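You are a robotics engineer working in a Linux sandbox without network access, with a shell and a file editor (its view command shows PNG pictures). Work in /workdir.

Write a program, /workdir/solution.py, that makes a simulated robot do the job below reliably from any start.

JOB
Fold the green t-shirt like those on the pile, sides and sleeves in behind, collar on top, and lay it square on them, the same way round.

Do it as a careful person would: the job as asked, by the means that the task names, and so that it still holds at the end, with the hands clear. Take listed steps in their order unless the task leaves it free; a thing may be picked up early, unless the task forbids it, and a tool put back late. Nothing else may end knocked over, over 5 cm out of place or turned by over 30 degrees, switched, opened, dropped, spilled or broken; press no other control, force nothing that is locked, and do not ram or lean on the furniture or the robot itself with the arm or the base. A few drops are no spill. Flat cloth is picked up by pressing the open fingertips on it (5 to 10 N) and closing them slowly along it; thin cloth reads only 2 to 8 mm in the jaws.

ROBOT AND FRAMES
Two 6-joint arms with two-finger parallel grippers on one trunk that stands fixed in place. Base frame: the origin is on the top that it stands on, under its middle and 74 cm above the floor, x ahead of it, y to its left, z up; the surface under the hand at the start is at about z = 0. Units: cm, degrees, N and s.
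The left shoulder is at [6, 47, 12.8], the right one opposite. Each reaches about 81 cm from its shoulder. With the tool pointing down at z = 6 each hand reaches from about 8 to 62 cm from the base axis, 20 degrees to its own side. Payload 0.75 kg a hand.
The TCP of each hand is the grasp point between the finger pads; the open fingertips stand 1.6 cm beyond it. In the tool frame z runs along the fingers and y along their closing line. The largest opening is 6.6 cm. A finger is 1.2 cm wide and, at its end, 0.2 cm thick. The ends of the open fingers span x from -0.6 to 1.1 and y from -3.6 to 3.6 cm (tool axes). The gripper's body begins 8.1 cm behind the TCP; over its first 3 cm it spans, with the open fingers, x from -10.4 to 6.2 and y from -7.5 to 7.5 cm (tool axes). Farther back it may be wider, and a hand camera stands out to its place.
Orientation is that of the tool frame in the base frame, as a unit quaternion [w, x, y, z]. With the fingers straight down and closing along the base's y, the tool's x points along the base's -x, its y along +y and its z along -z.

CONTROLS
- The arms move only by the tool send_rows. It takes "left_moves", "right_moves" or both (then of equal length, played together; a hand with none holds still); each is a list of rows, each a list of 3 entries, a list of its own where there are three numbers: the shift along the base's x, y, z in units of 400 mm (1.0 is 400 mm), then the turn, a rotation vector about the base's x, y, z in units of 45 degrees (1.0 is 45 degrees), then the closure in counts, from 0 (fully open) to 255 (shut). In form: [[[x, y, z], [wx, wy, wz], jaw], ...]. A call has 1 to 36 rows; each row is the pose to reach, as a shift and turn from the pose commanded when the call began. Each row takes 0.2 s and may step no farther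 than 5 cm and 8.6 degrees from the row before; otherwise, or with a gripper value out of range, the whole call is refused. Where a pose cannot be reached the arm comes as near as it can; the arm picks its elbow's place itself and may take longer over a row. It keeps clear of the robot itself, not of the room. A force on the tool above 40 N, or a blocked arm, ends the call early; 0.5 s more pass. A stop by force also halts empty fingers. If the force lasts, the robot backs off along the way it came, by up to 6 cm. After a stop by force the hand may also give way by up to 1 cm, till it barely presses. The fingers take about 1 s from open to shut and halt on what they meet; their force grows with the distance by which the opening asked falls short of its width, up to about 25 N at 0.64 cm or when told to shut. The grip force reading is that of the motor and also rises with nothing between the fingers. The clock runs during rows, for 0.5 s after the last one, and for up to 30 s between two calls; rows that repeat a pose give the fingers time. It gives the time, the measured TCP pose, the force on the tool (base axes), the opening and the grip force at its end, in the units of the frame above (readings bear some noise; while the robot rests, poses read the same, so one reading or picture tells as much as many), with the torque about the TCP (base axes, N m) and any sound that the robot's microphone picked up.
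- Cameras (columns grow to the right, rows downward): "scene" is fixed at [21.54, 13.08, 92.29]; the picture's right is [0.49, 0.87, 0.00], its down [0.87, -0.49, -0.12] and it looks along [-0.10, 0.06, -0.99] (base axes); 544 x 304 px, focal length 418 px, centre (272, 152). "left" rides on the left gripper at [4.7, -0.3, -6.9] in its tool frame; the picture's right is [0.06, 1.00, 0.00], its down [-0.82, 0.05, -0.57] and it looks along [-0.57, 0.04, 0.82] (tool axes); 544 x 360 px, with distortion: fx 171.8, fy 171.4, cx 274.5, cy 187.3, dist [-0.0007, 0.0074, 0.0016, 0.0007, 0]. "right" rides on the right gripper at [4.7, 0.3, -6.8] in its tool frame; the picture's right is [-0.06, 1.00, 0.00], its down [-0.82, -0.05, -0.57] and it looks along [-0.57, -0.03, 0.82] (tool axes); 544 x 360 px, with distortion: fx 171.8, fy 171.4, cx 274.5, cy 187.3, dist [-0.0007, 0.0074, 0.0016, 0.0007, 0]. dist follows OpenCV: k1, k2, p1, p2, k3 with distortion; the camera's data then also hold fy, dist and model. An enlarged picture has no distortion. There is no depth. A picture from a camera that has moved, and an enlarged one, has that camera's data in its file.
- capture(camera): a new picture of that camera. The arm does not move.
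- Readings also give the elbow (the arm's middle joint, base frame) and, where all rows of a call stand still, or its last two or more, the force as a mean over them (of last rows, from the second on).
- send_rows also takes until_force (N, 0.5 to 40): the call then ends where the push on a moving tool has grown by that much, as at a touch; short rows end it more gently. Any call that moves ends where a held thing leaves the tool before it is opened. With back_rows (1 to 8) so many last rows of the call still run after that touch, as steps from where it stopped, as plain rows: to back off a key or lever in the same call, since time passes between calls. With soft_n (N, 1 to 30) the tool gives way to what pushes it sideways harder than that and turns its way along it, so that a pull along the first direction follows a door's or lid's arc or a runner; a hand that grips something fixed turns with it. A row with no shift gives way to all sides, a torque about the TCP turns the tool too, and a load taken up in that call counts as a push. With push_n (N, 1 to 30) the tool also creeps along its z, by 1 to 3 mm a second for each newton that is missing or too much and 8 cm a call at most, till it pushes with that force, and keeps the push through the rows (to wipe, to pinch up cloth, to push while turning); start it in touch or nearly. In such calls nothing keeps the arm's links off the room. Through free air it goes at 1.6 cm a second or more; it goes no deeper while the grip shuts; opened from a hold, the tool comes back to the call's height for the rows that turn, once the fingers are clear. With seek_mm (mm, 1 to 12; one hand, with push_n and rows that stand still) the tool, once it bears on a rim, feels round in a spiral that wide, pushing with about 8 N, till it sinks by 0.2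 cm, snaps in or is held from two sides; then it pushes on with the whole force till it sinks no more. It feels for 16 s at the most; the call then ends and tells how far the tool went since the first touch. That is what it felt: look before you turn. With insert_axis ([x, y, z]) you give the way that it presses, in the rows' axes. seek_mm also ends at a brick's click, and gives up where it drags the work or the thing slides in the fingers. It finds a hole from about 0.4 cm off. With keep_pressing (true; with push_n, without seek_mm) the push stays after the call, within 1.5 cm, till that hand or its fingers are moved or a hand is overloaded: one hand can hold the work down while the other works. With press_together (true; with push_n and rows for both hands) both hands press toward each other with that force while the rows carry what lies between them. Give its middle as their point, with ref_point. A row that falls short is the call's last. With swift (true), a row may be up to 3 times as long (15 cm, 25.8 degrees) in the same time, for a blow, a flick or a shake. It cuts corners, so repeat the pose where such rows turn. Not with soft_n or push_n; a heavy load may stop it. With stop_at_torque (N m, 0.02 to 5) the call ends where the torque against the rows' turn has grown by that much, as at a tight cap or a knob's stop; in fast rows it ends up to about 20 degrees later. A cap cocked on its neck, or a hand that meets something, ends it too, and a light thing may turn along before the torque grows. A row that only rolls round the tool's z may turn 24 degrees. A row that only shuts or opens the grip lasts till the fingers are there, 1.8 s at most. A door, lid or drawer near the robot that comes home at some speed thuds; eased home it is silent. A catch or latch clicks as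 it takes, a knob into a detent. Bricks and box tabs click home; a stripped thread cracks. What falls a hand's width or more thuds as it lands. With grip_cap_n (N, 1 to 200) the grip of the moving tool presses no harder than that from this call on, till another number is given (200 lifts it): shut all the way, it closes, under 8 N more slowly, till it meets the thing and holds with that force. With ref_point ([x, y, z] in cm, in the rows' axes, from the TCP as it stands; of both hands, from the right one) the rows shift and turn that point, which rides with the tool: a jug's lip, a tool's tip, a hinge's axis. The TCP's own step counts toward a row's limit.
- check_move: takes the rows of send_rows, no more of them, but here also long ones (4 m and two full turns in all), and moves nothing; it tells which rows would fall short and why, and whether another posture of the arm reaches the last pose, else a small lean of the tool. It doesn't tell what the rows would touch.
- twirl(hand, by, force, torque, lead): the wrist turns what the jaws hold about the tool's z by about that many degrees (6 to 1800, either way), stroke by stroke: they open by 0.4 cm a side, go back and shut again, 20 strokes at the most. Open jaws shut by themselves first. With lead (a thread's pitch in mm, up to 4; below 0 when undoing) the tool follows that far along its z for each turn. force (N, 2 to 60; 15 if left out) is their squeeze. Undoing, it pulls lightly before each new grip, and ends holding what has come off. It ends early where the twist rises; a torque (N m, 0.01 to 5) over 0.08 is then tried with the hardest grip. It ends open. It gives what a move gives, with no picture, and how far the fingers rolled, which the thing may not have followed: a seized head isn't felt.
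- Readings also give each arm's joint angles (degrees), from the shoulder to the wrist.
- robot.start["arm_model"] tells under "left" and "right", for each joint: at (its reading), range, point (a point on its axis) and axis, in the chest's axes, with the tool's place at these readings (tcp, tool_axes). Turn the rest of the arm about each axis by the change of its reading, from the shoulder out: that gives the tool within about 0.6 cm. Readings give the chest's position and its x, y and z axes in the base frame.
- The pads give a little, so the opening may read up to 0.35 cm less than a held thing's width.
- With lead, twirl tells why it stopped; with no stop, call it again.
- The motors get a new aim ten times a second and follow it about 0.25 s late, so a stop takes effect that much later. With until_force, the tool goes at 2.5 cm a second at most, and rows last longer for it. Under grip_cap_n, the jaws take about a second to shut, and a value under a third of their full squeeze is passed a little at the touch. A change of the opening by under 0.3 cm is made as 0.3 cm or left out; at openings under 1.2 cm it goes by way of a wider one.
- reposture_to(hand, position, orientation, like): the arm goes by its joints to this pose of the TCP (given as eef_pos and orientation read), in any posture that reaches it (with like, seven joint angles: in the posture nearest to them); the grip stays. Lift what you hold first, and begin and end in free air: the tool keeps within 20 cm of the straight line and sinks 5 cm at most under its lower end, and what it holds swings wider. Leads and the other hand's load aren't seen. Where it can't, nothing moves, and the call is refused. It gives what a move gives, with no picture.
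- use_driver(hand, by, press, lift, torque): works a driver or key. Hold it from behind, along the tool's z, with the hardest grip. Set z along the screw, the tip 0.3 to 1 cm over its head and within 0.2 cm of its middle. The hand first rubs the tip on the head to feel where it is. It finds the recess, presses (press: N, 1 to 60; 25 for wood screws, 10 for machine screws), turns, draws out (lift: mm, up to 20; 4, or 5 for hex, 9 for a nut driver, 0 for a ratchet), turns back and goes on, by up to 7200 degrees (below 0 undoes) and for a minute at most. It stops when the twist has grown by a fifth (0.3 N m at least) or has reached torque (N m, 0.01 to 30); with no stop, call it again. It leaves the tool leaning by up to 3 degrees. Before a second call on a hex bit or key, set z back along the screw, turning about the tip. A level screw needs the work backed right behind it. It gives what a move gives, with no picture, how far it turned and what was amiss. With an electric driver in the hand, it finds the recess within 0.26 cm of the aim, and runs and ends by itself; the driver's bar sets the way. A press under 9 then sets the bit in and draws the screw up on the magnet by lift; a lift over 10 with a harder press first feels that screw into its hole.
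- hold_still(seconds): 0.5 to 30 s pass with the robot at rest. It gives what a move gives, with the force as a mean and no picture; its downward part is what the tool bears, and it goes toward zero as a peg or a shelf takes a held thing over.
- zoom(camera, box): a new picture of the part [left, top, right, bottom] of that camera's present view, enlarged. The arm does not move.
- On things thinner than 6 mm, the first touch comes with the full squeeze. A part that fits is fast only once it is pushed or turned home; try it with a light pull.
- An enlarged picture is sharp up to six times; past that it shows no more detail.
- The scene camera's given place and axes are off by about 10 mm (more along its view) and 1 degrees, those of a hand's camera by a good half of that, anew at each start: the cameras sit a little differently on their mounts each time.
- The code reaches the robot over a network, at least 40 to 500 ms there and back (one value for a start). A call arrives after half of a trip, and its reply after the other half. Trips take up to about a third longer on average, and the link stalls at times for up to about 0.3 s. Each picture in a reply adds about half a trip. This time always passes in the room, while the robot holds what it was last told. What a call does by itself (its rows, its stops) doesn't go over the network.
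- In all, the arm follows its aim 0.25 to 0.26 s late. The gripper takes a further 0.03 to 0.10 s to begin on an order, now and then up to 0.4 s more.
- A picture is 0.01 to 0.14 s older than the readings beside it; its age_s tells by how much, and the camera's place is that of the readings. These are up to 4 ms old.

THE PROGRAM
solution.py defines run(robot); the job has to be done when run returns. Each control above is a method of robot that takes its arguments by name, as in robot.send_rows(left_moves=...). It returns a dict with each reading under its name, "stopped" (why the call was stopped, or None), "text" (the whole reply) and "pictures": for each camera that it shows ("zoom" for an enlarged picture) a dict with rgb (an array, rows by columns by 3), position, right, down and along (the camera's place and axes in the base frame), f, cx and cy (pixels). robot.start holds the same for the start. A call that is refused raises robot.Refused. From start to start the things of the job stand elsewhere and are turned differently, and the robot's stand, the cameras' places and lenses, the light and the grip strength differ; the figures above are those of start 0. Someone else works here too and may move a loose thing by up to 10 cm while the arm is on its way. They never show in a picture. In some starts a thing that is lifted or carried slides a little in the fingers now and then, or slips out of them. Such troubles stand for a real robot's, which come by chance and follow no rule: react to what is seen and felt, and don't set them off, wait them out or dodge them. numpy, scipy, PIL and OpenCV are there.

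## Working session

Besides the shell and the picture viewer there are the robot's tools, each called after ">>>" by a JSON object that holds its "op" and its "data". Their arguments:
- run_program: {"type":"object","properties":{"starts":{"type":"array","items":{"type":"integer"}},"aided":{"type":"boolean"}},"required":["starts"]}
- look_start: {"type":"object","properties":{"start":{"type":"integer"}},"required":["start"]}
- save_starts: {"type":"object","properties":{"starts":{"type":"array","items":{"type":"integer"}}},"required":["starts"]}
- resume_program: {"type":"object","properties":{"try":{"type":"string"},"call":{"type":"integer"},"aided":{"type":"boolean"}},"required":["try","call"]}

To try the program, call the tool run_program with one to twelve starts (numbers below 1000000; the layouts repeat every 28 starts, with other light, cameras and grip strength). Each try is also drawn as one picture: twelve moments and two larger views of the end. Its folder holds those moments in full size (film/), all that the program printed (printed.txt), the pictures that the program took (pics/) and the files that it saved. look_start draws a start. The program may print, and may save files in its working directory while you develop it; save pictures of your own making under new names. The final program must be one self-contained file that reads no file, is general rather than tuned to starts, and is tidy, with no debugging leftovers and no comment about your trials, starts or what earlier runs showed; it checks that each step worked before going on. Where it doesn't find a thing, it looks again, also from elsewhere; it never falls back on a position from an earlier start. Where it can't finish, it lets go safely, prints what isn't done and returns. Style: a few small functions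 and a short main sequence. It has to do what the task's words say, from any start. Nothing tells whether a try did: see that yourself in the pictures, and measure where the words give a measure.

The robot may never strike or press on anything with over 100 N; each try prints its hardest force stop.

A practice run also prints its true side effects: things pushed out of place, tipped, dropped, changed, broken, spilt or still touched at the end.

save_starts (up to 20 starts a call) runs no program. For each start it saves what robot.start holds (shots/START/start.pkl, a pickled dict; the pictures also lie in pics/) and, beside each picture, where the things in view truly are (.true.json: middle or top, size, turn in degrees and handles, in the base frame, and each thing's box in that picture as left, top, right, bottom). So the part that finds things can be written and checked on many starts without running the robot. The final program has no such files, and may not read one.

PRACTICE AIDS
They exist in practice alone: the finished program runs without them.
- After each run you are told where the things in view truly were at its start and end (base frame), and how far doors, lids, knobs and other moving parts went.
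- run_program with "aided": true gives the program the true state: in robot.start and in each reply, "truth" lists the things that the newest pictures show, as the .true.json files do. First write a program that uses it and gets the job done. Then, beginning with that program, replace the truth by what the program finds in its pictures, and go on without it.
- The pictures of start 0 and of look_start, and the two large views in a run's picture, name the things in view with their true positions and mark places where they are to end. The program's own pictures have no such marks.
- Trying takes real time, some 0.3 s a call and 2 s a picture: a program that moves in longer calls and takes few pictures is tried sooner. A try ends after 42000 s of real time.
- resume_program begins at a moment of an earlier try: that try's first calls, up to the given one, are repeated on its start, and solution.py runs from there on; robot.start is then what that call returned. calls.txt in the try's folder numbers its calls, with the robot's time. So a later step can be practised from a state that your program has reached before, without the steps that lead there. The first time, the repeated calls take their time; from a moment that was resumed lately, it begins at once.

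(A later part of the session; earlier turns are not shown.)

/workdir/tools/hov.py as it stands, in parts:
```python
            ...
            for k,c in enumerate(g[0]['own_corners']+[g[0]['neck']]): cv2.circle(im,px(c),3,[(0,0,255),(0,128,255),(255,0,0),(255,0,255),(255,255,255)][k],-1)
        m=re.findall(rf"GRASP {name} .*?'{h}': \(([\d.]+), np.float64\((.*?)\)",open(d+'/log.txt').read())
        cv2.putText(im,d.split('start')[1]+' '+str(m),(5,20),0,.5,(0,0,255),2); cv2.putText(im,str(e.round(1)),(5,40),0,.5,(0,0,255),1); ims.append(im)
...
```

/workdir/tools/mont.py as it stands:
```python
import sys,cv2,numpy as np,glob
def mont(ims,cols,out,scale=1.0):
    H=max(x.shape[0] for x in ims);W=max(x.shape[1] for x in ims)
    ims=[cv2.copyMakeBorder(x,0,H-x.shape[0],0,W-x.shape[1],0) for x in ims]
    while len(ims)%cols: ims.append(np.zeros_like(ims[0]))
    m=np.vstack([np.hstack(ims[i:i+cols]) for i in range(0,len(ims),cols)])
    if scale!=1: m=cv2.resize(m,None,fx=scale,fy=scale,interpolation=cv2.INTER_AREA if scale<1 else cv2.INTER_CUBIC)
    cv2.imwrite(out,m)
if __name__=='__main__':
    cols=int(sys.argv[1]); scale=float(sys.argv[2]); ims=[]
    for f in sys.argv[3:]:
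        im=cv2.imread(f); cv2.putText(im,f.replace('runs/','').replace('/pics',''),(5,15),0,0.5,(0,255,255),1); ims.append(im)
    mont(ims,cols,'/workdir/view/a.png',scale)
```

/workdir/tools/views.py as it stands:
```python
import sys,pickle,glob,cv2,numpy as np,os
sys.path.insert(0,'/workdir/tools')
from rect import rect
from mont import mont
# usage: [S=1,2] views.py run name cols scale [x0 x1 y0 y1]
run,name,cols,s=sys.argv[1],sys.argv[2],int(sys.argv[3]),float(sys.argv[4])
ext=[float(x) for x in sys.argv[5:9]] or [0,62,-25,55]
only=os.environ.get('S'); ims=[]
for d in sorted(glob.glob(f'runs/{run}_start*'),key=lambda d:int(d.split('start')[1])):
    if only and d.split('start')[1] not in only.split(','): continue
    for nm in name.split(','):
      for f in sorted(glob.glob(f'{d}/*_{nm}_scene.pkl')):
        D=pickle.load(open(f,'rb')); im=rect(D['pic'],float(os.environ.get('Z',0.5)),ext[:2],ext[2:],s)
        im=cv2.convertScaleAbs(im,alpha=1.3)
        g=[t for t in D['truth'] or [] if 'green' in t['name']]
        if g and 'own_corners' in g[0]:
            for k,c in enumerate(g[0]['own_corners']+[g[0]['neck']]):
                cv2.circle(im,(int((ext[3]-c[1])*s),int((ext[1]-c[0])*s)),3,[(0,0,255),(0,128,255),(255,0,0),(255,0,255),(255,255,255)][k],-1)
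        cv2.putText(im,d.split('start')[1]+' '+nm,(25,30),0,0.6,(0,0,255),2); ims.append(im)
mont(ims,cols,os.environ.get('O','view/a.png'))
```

View /workdir/view/a.png

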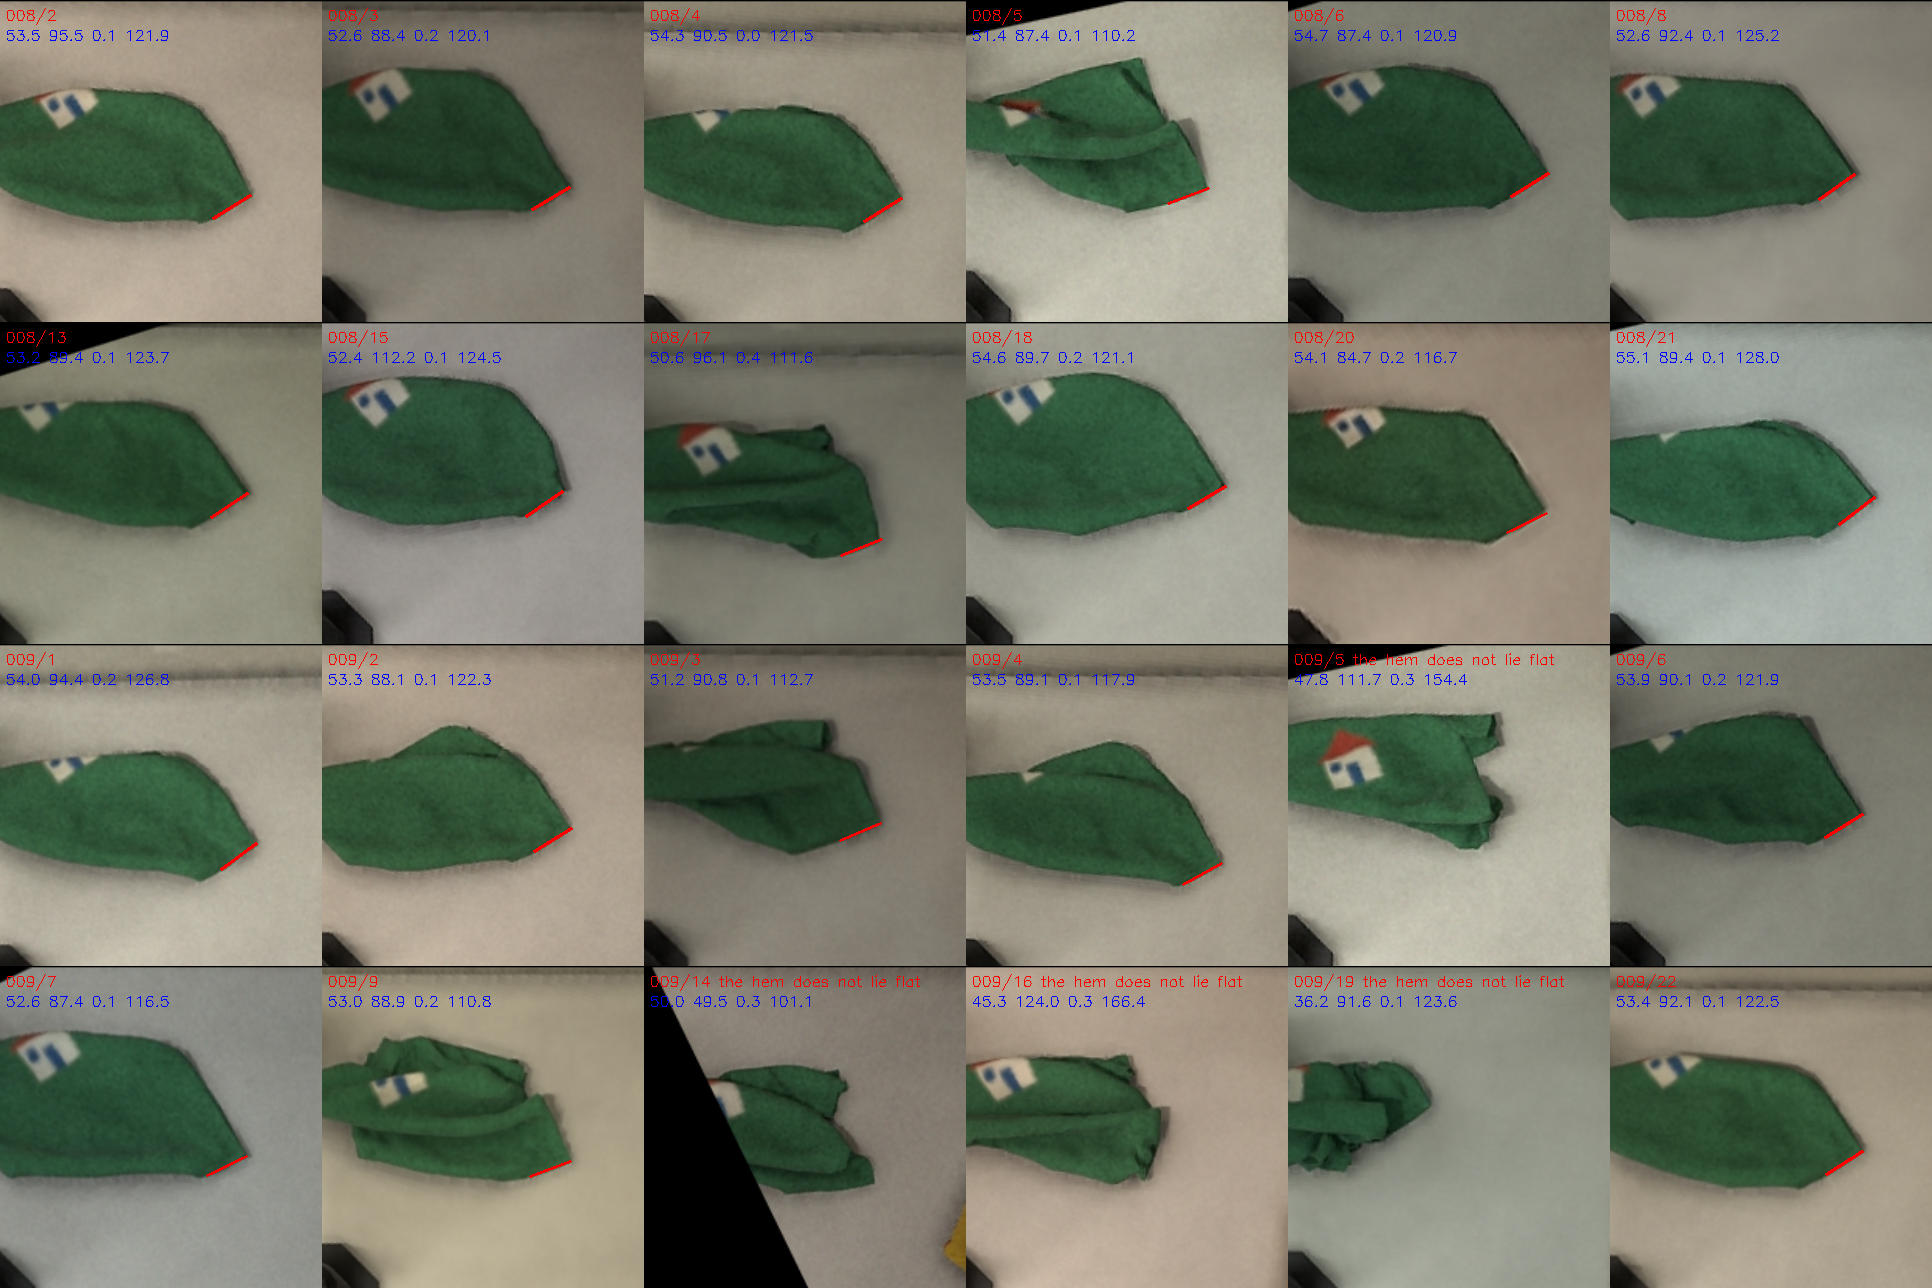

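```bash
cd /workdir; python3 dev/t_find.py diag 008,009 view/a.png; python3 dev/t_find.py strip 009 view/b.png; python3 dev/t_find.py heap 0 view/c.png;  python3 dev/t_find.py pile 0 view/d.png; python3 -c "
import cv2,numpy as np
c,d=cv2.imread('view/c.png'),cv2.imread('view/d.png'); cv2.imwrite('view/c.png',cv2.resize(np.hstack([c,d]),None,fx=.6,fy=.6,interpolation=cv2.INTER_AREA))"
```

```text
5 folded red t-shirt [ 0.4 -1.2] 2.6 24.0 20.8 0.4 2
6 folded red t-shirt [ 0.3 -0.5] 2.9 23.4 20.4 0.4 2
9 folded yellow t-shirt [ 0.5 -2.5] 0.0 23.3 20.3 0.5 3Traceback (most recent call last):
  File "/workdir/dev/t_find.py", line 19, in <module>
    o=find_folded(V); box(im,px,o); y=[t for t in T if 'folded' in t['name']][-1]
                                      ~~~~~~~~~~~~~~~~~~~~~~~~~~~~~~~~~~~~~~~^^^^
IndexError: list index out of range
[ WARN:0@0.074] global loadsave.cpp:275 findDecoder imread_('view/d.png'): can't open/read file: check file path/integrity
Traceback (most recent call last):
  File "<string>", line 3, in <module>
    c,d=cv2.imread('view/c.png'),cv2.imread('view/d.png'); cv2.imwrite('view/c.png',cv2.resize(np.hstack([c,d]),None,fx=.6,fy=.6,interpolation=cv2.INTER_AREA))
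                                                                                               ~~~~~~~~~^^^^^^^
ValueError: all the input arrays must have same number of dimensions, but the array at index 0 has 3 dimension(s) and the array at index 1 has 1 dimension(s)
```

View /workdir/view/a.png

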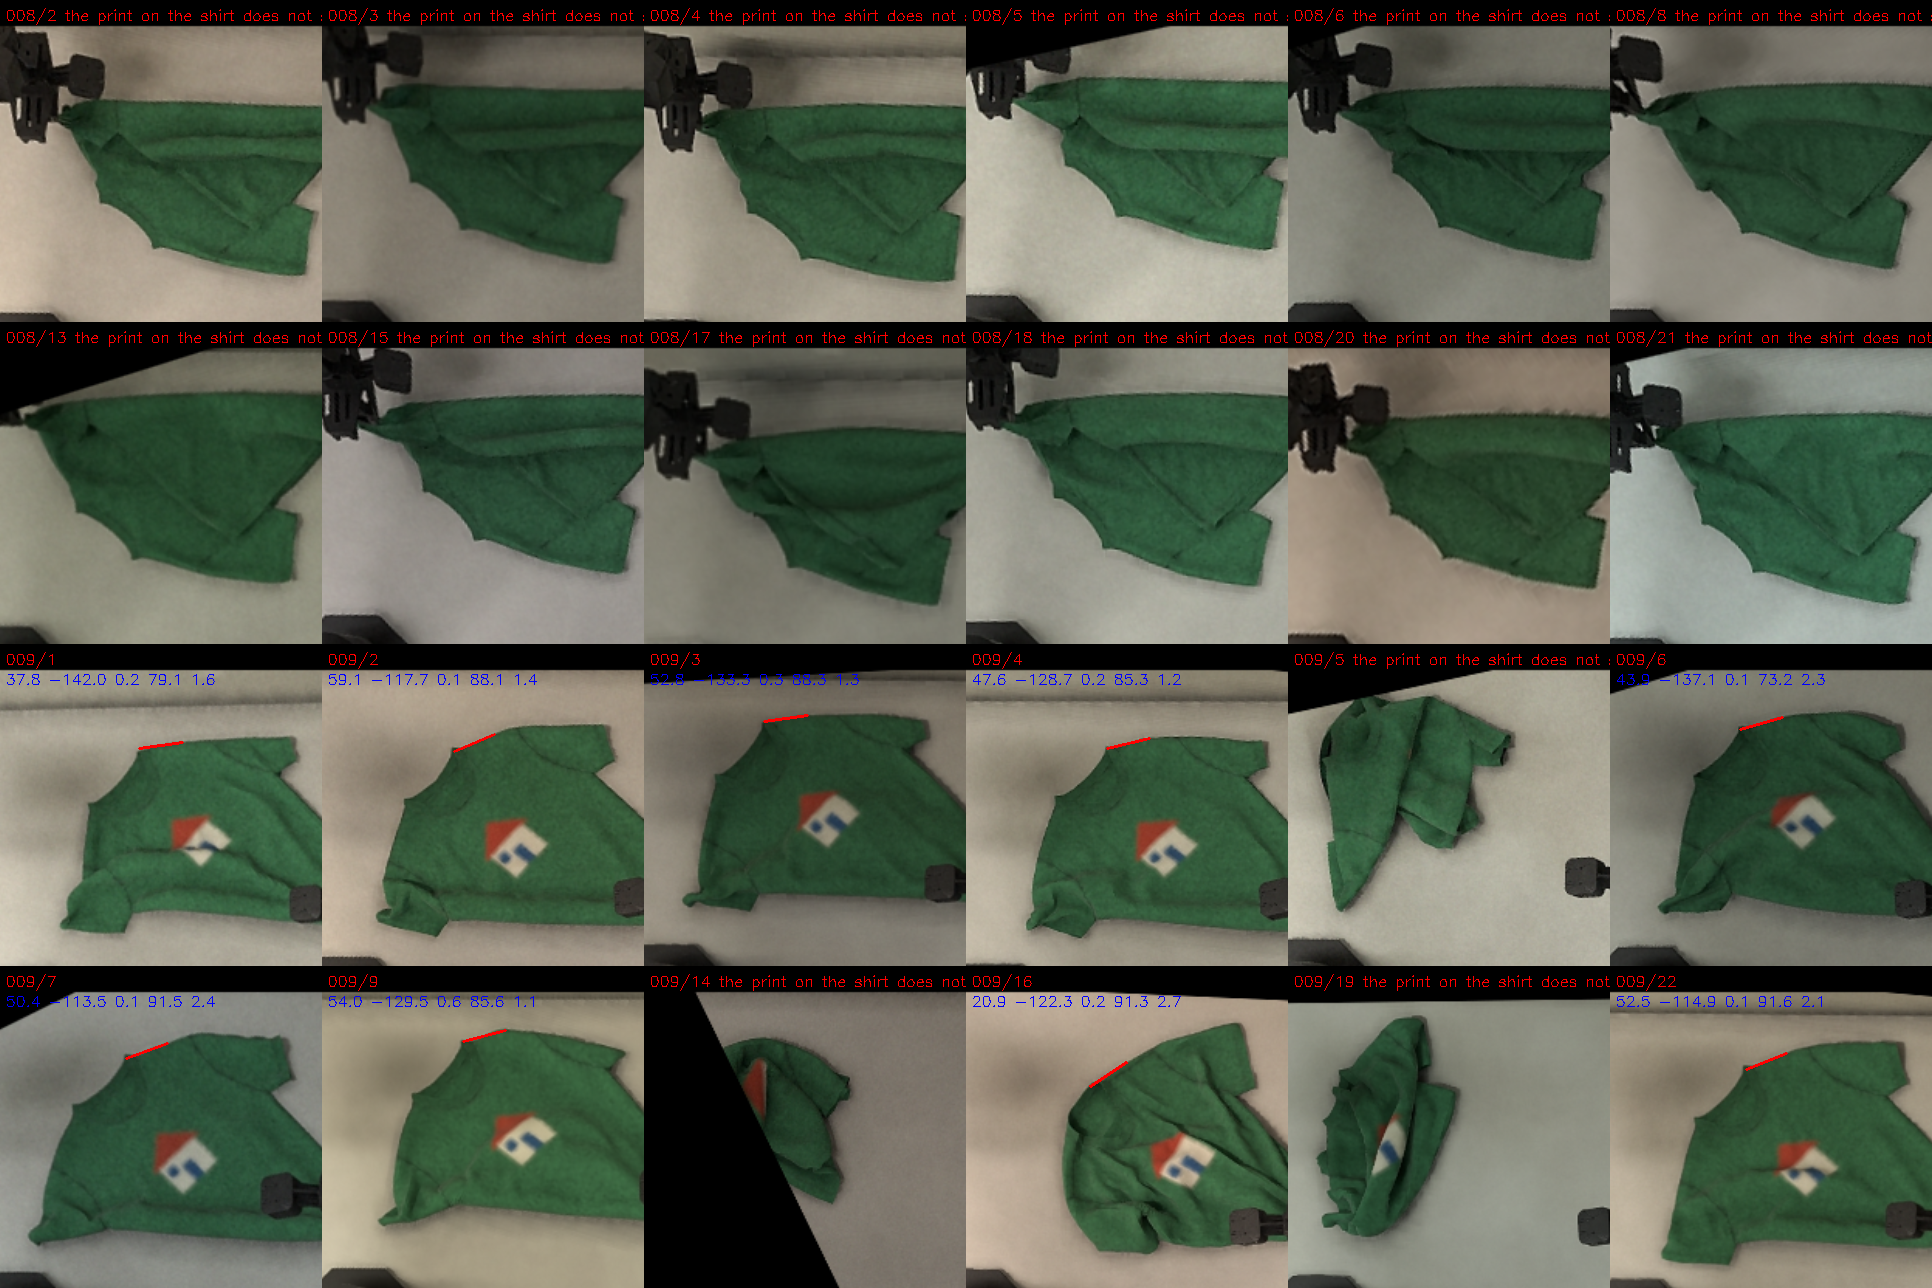

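View /workdir/view/c.png

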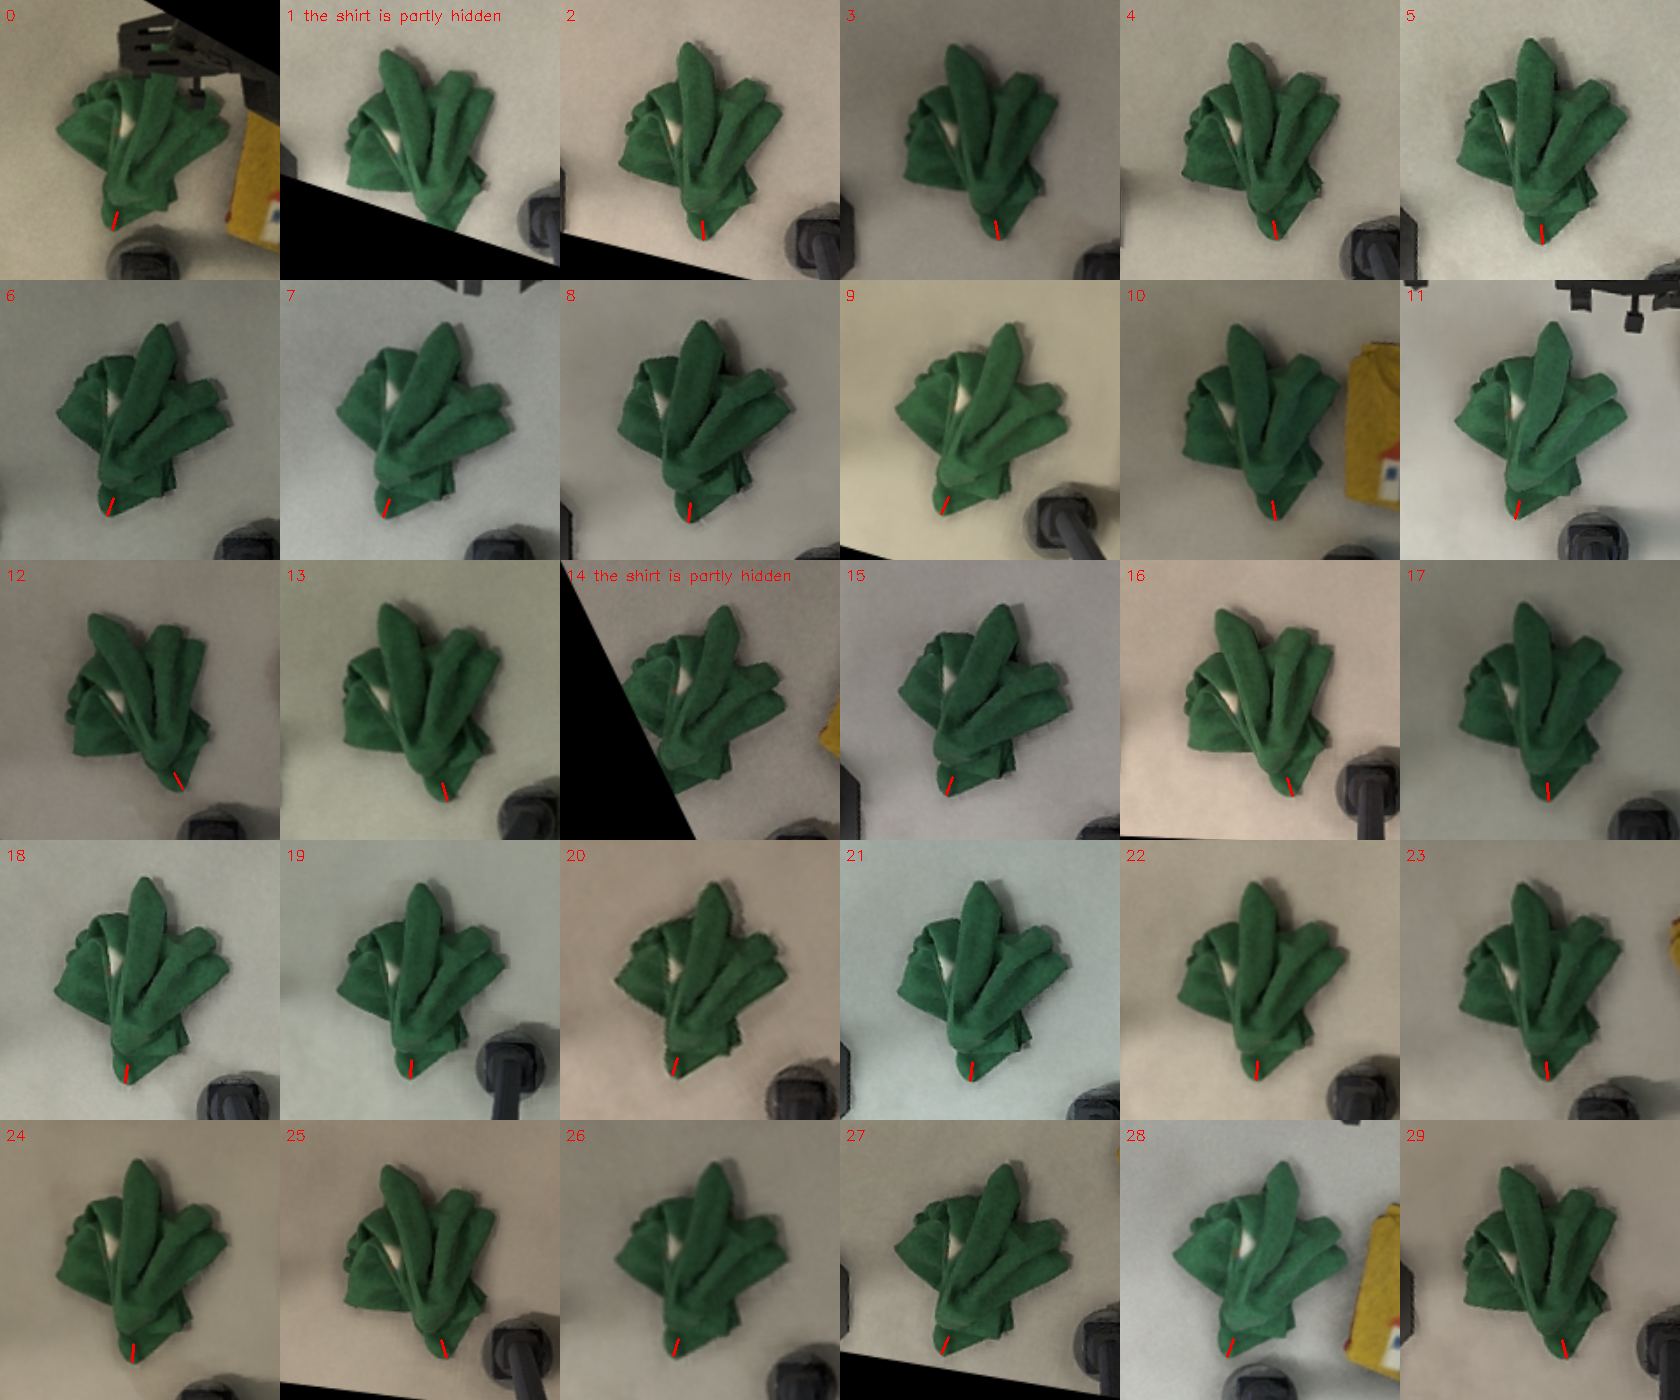

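```bash
cd /workdir; sed -i "s/y=\[t for t in T if 'folded' in t\['name'\]\]\[-1\]/y=([t for t in T if 'yellow' in t['name']]+[dict(name='-',centre=[0,0],yaw=0)])[0]/" dev/t_find.py; python3 dev/t_find.py pile 0 view/d.png; S=1,2,3,4,9,22 O=view/a.png python3 tools/views.py 009 diag 3 18 28 56 2 42
```

```text
5 folded yellow t-shirt [ 1.7 -1.3] 0.6 24.0 20.8 0.4 2
6 folded yellow t-shirt [ 1.1 -1.7] 0.9 23.4 20.4 0.4 2
9 folded yellow t-shirt [ 0.5 -2.5] 0.0 23.3 20.3 0.5 3
10 - [20.2 -7.8] -96.2 22.9 20.4 0.4 2
12 folded yellow t-shirt [-1.   3.1] 0.6 23.2 19.9 0.5 2
14 folded yellow t-shirt [-2.1 -0.8] 0.1 23.1 20.1 0.5 2
16 folded yellow t-shirt [-0.3  2.6] -0.0 23.2 20.0 0.5 1
18 folded yellow t-shirt [ 1.7 -1.9] 0.6 23.7 20.7 0.6 2
19 folded yellow t-shirt [-1.  -0.5] -0.3 23.2 20.1 0.5 2
21 folded yellow t-shirt [-1.6 -0. ] -0.6 23.2 20.4 0.4 3
23 folded yellow t-shirt [ 0.6 -0.2] 1.1 23.8 20.5 0.4 1
26 folded yellow t-shirt [2.8 1.1] 0.1 23.6 20.3 0.6 1
27 folded yellow t-shirt [-1.8  0.7] 1.6 23.9 20.5 0.5 2
```

View /workdir/view/d.png

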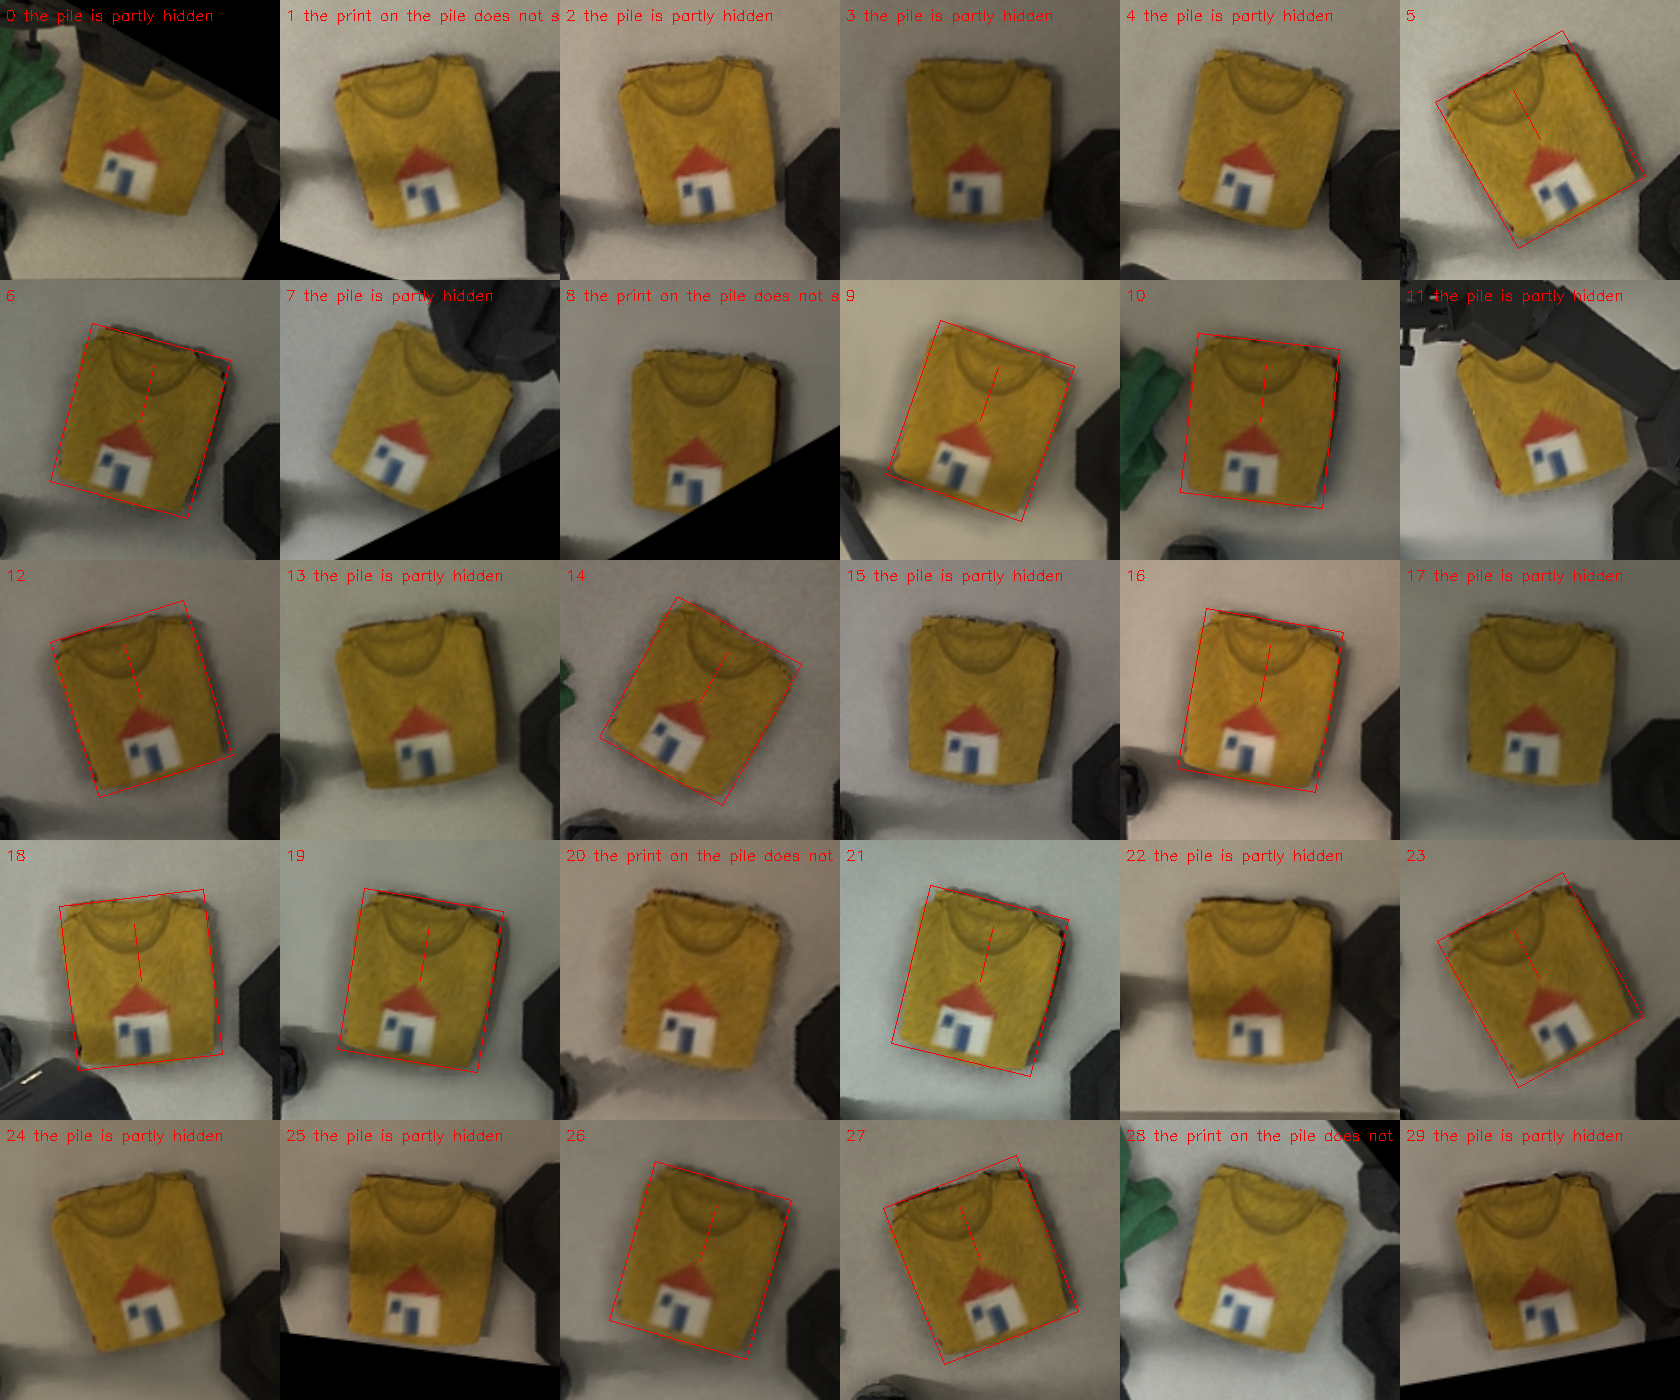

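View /workdir/view/a.png

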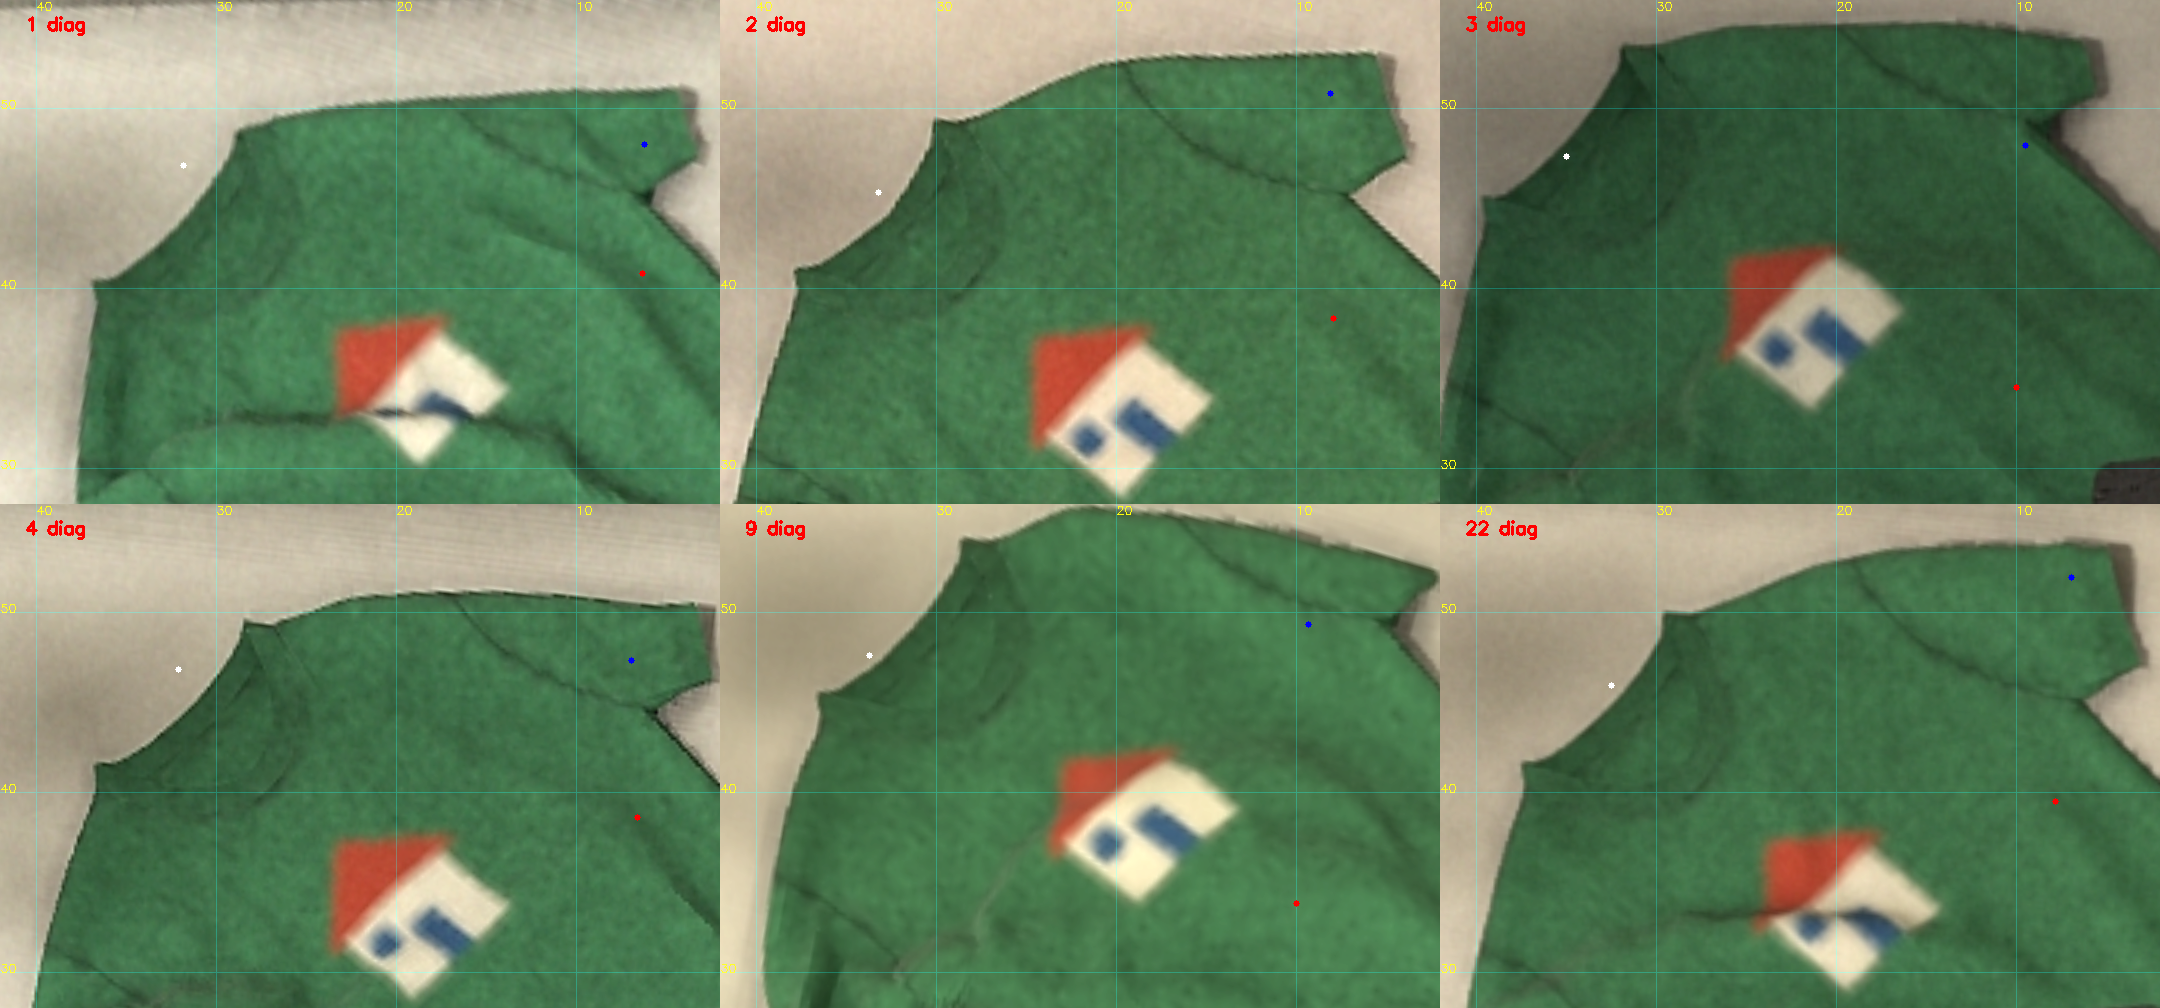

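```bash
cd /workdir; for s in 2 7 9 22; do echo == $s; grep -v "own=" runs/009_start$s/log.txt | grep -B1 -A0 -E "until_force|GRASP" | grep -v "^--" | sed -E 's/real=[0-9/]+//; s/np.float64//g' | cut -c1-210 | head -34; done; cat runs/009_start2/calls.txt | head -12 | cut -c1-250
```

```text
== 2
#2 cap l t=None 
#3 left rows=7 {'until_force': 6} t=4.8  | l cmd=[3.3, 17.5, 0.3] err=[-0.03, -0.23, 1.35] rot=[-0.2, -0.1, -0.0] F=[0.8, 1.5, 3.8] w=6.6
#4 left rows=2  t=10.6  | l cmd=[3.3, 17.2, 1.4] err=[-0.02, -0.25, 0.27] rot=[-0.6, 0.1, -0.0] F=[-0.5, -0.1, 5.9] w=0.42
GRASP heap {'left': (0.42, (0.12))}
#9 cap r t=None 
#10 right rows=7 {'until_force': 6} t=26.7  | r cmd=[29.7, 11.2, 0.6] err=[-0.18, -0.18, 2.85] rot=[-1.0, -0.1, 0.3] F=[-1.4, -2.7, -1.3] w=4.33
    !! stopped in row 2 (right hand): the force on the tool changed by as much as was asked; the commanded pose now lies on the row's line, as far along as the tool got
#11 right rows=6 {'until_force': 6} t=28.7  | r cmd=[29.7, 11.2, 0.6] err=[-0.14, 0.32, 1.71] rot=[0.9, -0.7, 0.9] F=[2.0, 7.2, 3.7] w=4.31
#12 right rows=2  t=34.6  | r cmd=[29.6, 11.5, 2.1] err=[0.33, -0.36, 0.32] rot=[-0.3, 0.3, -1.0] F=[1.2, -0.5, 1.7] w=0.37
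GRASP hem {'right': (0.37, (0.53))}
#18 cap l t=None 
#19 left rows=7 {'until_force': 6} t=48.9  | l cmd=[47.8, 22.8, 0.3] err=[0.22, -0.08, 1.55] rot=[-0.1, -0.1, -0.1] F=[-1.0, 0.3, 1.9] w=4.42
#20 left rows=2  t=50.9  | l cmd=[48.0, 22.8, 1.6] err=[0.01, -0.02, 0.21] rot=[0.1, -0.1, 0.0] F=[-2.1, 1.9, 0.2] w=0.33
GRASP shoulder {'left': (0.33, (0.26))}
#33 cap r t=None 
#34 left rows=8 {'until_force': 6} t=73.0  | l cmd=[18.9, 12.2, 0.6] err=[0.03, -0.16, 1.67] rot=[0.2, -0.6, -0.7] F=[0.2, 0.1, 4.4] w=4.4
    !! stopped in row 7 (left hand): the force on the tool changed by as much as was asked; the commanded pose now lies on the row's line, as far along as the tool got
#35 right rows=8 {'until_force': 6} t=75.7  | r cmd=[35.1, 12.2, 0.6] err=[0.03, 0.37, 1.94] rot=[1.4, -0.8, -0.0] F=[-1.9, -2.8, 1.6] w=4.36
#36 left+right rows=2  t=81.5  | l cmd=[19.0, 12.0, 2.1] err=[0.02, -0.06, 0.25] rot=[-0.1, 0.2, 0.1] F=[0.3, 0.3, 1.2] w=0.24 | r cmd=[35.2, 12.6, 2.4] err=[-0.14, 0.08, 0.17] rot=[0.1, 0.3, 0.1] F=[-0.9, -0.8
GRASP cross {'left': (0.24, (0.42)), 'right': (0.18, (0.61))}
== 7
#2 cap l t=None 
#3 left rows=7 {'until_force': 6} t=4.5  | l cmd=[10.1, 16.3, 0.3] err=[-0.03, -0.19, 1.38] rot=[-0.7, -0.1, -0.1] F=[0.2, -1.4, 2.8] w=6.59
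#4 left rows=2  t=7.5  | l cmd=[10.1, 16.1, 1.5] err=[-0.05, 0.08, 0.23] rot=[0.4, 0.0, 0.1] F=[0.9, 1.8, 4.5] w=0.29
GRASP heap {'left': (0.29, (0.11))}
#9 cap r t=None 
#10 right rows=7 {'until_force': 6} t=22.9  | r cmd=[27.9, 10.1, 0.5] err=[-0.12, -0.23, 3.18] rot=[-0.7, -0.3, -0.1] F=[-2.8, -8.1, -0.6] w=6.59
    !! stopped in row 2 (right hand): the force on the tool changed by as much as was asked; the commanded pose now lies on the row's line, as far along as the tool got
#11 right rows=7 {'until_force': 6} t=25.0  | r cmd=[27.9, 10.1, 0.5] err=[0.12, 0.33, 1.57] rot=[0.8, -0.3, 0.1] F=[0.1, 0.2, 3.6] w=6.59
#12 right rows=2  t=26.8  | r cmd=[28.0, 10.4, 1.9] err=[0.55, -0.27, 0.23] rot=[0.1, -0.2, -0.5] F=[1.2, -0.1, 2.5] w=0.34
GRASP hem {'right': (0.34, (0.3))}
#18 cap l t=None 
#19 left rows=7 {'until_force': 6} t=40.6  | l cmd=[48.4, 22.4, 0.3] err=[0.12, 0.17, 1.5] rot=[-0.2, -0.3, -0.1] F=[-0.5, 0.4, 3.6] w=6.55
#20 left rows=2  t=43.4  | l cmd=[48.5, 22.6, 1.6] err=[0.02, -0.01, 0.22] rot=[0.0, 0.0, 0.0] F=[-2.1, 0.7, 1.8] w=0.46
GRASP shoulder {'left': (0.46, (0.22))}
#33 cap r t=None 
#34 left rows=8 {'until_force': 6} t=65.1  | l cmd=[18.9, 12.1, 0.6] err=[0.07, -0.35, 1.69] rot=[0.1, -0.7, -1.1] F=[1.3, -1.0, 2.4] w=6.55
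    !! stopped in row 7 (left hand): the force on the tool changed by as much as was asked; the commanded pose now lies on the row's line, as far along as the tool got
#35 right rows=8 {'until_force': 6} t=67.6  | r cmd=[35.1, 12.1, 0.6] err=[0.05, 0.19, 1.25] rot=[1.3, -0.5, -0.3] F=[-0.3, 1.1, 4.5] w=6.55
#36 left+right rows=2  t=73.4  | l cmd=[19.0, 11.7, 2.1] err=[0.07, -0.03, 0.23] rot=[-0.5, 0.2, 1.1] F=[0.1, 0.3, 2.8] w=0.76 | r cmd=[35.1, 12.3, 1.7] err=[-0.44, 0.36, 0.23] rot=[0.2, -0.1, 0.8] F=[-2.1, -2.
GRASP cross {'left': (0.76, (0.42)), 'right': (0.11, (-0.02))}
== 9
#2 cap l t=None 
#3 left rows=7 {'until_force': 6} t=5.4  | l cmd=[4.5, 16.3, 0.3] err=[-0.01, -0.32, 1.4] rot=[-0.6, -0.1, 0.3] F=[-1.1, -3.0, 3.0] w=6.6
#4 left rows=2  t=11.3  | l cmd=[4.5, 16.0, 1.5] err=[-0.1, 0.09, 0.25] rot=[0.3, 0.2, -0.0] F=[-0.4, -1.0, 7.7] w=0.34
GRASP heap {'left': (0.34, (0.15))}
#9 cap r t=None 
#10 right rows=7 {'until_force': 6} t=27.9  | r cmd=[26.2, 13.2, 0.6] err=[-0.15, -0.27, 2.23] rot=[-1.1, -0.0, 0.1] F=[2.6, 7.8, -1.1] w=3.4
    !! stopped in row 2 (right hand): the force on the tool changed by as much as was asked; the commanded pose now lies on the row's line, as far along as the tool got
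#11 right rows=5 {'until_force': 6} t=29.6  | r cmd=[26.2, 13.2, 0.6] err=[-0.06, 0.03, 1.51] rot=[0.3, -0.5, 0.3] F=[-0.1, 3.8, 3.7] w=3.39
#12 right rows=2  t=31.3  | r cmd=[26.2, 13.2, 1.9] err=[0.29, -0.17, 0.2] rot=[-0.2, -0.1, -0.0] F=[1.2, 2.1, 1.6] w=0.13
GRASP hem {'right': (0.13, (0.21))}
#18 cap l t=None 
#19 left rows=7 {'until_force': 6} t=46.4  | l cmd=[48.6, 23.1, 0.3] err=[0.24, 0.01, 1.5] rot=[-0.3, -0.5, -0.4] F=[-0.7, 0.2, 2.8] w=3.42
#20 left rows=2  t=51.5  | l cmd=[48.8, 23.1, 1.6] err=[0.01, -0.04, 0.19] rot=[0.0, -0.1, 0.0] F=[0.2, -0.3, 2.4] w=0.29
GRASP shoulder {'left': (0.29, (0.19))}
#33 cap r t=None 
#34 left rows=8 {'until_force': 6} t=75.5  | l cmd=[18.9, 12.2, 0.6] err=[0.06, -0.3, 1.56] rot=[-0.5, -0.2, -0.3] F=[0.2, -0.1, 3.1] w=3.29
    !! stopped in row 8 (left hand): the force on the tool changed by as much as was asked; the commanded pose now lies on the row's line, as far along as the tool got
#35 right rows=8 {'until_force': 6} t=78.3  | r cmd=[35.0, 12.2, 0.6] err=[-0.08, 0.43, 1.7] rot=[1.5, -0.7, -0.0] F=[0.1, -2.2, 2.2] w=3.33
#36 left+right rows=2  t=84.3  | l cmd=[19.0, 11.9, 2.0] err=[0.02, -0.16, 0.26] rot=[-0.3, 0.2, -0.2] F=[-0.8, 1.2, 3.6] w=0.26 | r cmd=[34.9, 12.7, 2.1] err=[-0.21, 0.14, 0.24] rot=[0.2, 0.0, 0.3] F=[-0.4, 1.
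GRASP cross {'left': (0.26, (0.32)), 'right': (0.0, (0.44))}
#37 right rows=2  t=85.8  | r cmd=[34.7, 12.8, 4.9] err=[-0.07, -0.39, -1.77] rot=[-2.1, 0.3, 0.0] F=[-1.1, -0.1, -2.2] w=3.4
#38 right rows=8 {'until_force': 6} t=87.1  | r cmd=[35.0, 12.2, 0.6] err=[-0.09, 0.13, 2.77] rot=[-0.1, -0.1, 0.1] F=[-0.2, -0.8, -0.6] w=3.4
#39 right rows=2  t=88.6  | r cmd=[34.9, 12.4, 3.2] err=[0.02, 0.08, 0.16] rot=[0.1, -0.1, 0.3] F=[0.4, 1.5, 1.0] w=0.0
GRASP cross {'right': (0.0, (1.43))}
== 22
#2 cap l t=None 
#3 left rows=7 {'until_force': 6} t=5.9  | l cmd=[5.2, 16.0, 0.3] err=[-0.09, -0.19, 0.93] rot=[-0.3, -0.1, -0.3] F=[0.4, 1.3, 4.9] w=6.59
#4 left rows=2  t=11.9  | l cmd=[5.2, 15.8, 1.0] err=[-0.01, -0.28, 0.27] rot=[-0.7, 0.0, -0.0] F=[0.9, 0.6, 4.6] w=0.32
GRASP heap {'left': (0.32, (-0.3))}
#9 cap r t=None 
#10 right rows=7 {'until_force': 6} t=30.1  | r cmd=[29.7, 9.7, 0.5] err=[0.18, 0.2, 1.11] rot=[0.9, -0.8, 0.3] F=[2.6, 6.1, 4.4] w=4.29
#11 right rows=2  t=36.1  | r cmd=[29.9, 9.9, 1.4] err=[0.07, -0.19, 0.14] rot=[-0.5, 0.3, -0.2] F=[-0.1, -0.2, 0.5] w=0.42
GRASP hem {'right': (0.42, (-0.25))}
#17 cap l t=None 
#18 left rows=7 {'until_force': 6} t=51.9  | l cmd=[48.6, 22.2, 0.3] err=[0.14, 0.03, 1.43] rot=[-0.3, -0.6, 0.4] F=[0.2, -0.7, 3.4] w=4.42
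#19 left rows=2  t=57.9  | l cmd=[48.7, 22.2, 1.5] err=[0.0, -0.03, 0.17] rot=[-0.1, 0.1, -0.0] F=[-0.1, -0.1, 1.0] w=0.45
GRASP shoulder {'left': (0.45, (0.1))}
#32 cap r t=None 
#33 left rows=8 {'until_force': 6} t=83.6  | l cmd=[18.9, 10.7, 0.6] err=[-0.09, -0.07, 1.9] rot=[-0.1, -1.0, -1.2] F=[0.5, -1.0, 3.4] w=4.45
    !! stopped in row 7 (left hand): the force on the tool changed by as much as was asked; the commanded pose now lies on the row's line, as far along as the tool got
#34 right rows=8 {'until_force': 6} t=86.3  | r cmd=[35.2, 10.7, 0.6] err=[0.03, 0.2, 1.13] rot=[0.7, -0.1, -0.1] F=[-0.1, 0.6, 5.3] w=4.48
#35 left+right rows=2  t=92.3  | l cmd=[18.8, 10.6, 2.3] err=[0.03, 0.0, 0.21] rot=[-0.5, 0.5, 0.9] F=[0.1, -0.5, 1.4] w=0.42 | r cmd=[35.2, 10.9, 1.6] err=[0.39, -0.26, 0.1] rot=[-0.1, -0.6, 0.0] F=[-2.7, -4.0
GRASP cross {'left': (0.42, (0.61)), 'right': (0.0, (-0.27))}
#36 right rows=2  t=94.1  | r cmd=[35.6, 10.7, 4.2] err=[-0.6, -0.18, -2.44] rot=[-1.3, 1.1, 0.0] F=[0.5, -0.1, -1.3] w=4.38
#37 right rows=8 {'until_force': 6} t=96.9  | r cmd=[35.2, 10.7, 0.6] err=[0.09, 0.16, 2.45] rot=[0.5, -0.2, -0.1] F=[1.7, 3.3, -0.8] w=4.38
#38 right rows=2  t=98.5  | r cmd=[35.3, 10.9, 2.9] err=[-0.01, -0.04, 0.25] rot=[-0.2, 0.2, 0.1] F=[-0.6, -0.3, -0.5] w=0.0
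GRASP cross {'right': (0.0, (1.2))}
1 2.4 s send_rows
2 2.5 s capture
3 4.8 s send_rows
4 10.6 s send_rows
5 18.6 s send_rows
6 21.8 s send_rows
7 21.9 s capture
8 25.3 s send_rows
9 25.4 s capture
10 26.7 s send_rows
11 28.7 s send_rows
12 34.6 s send_rows
```

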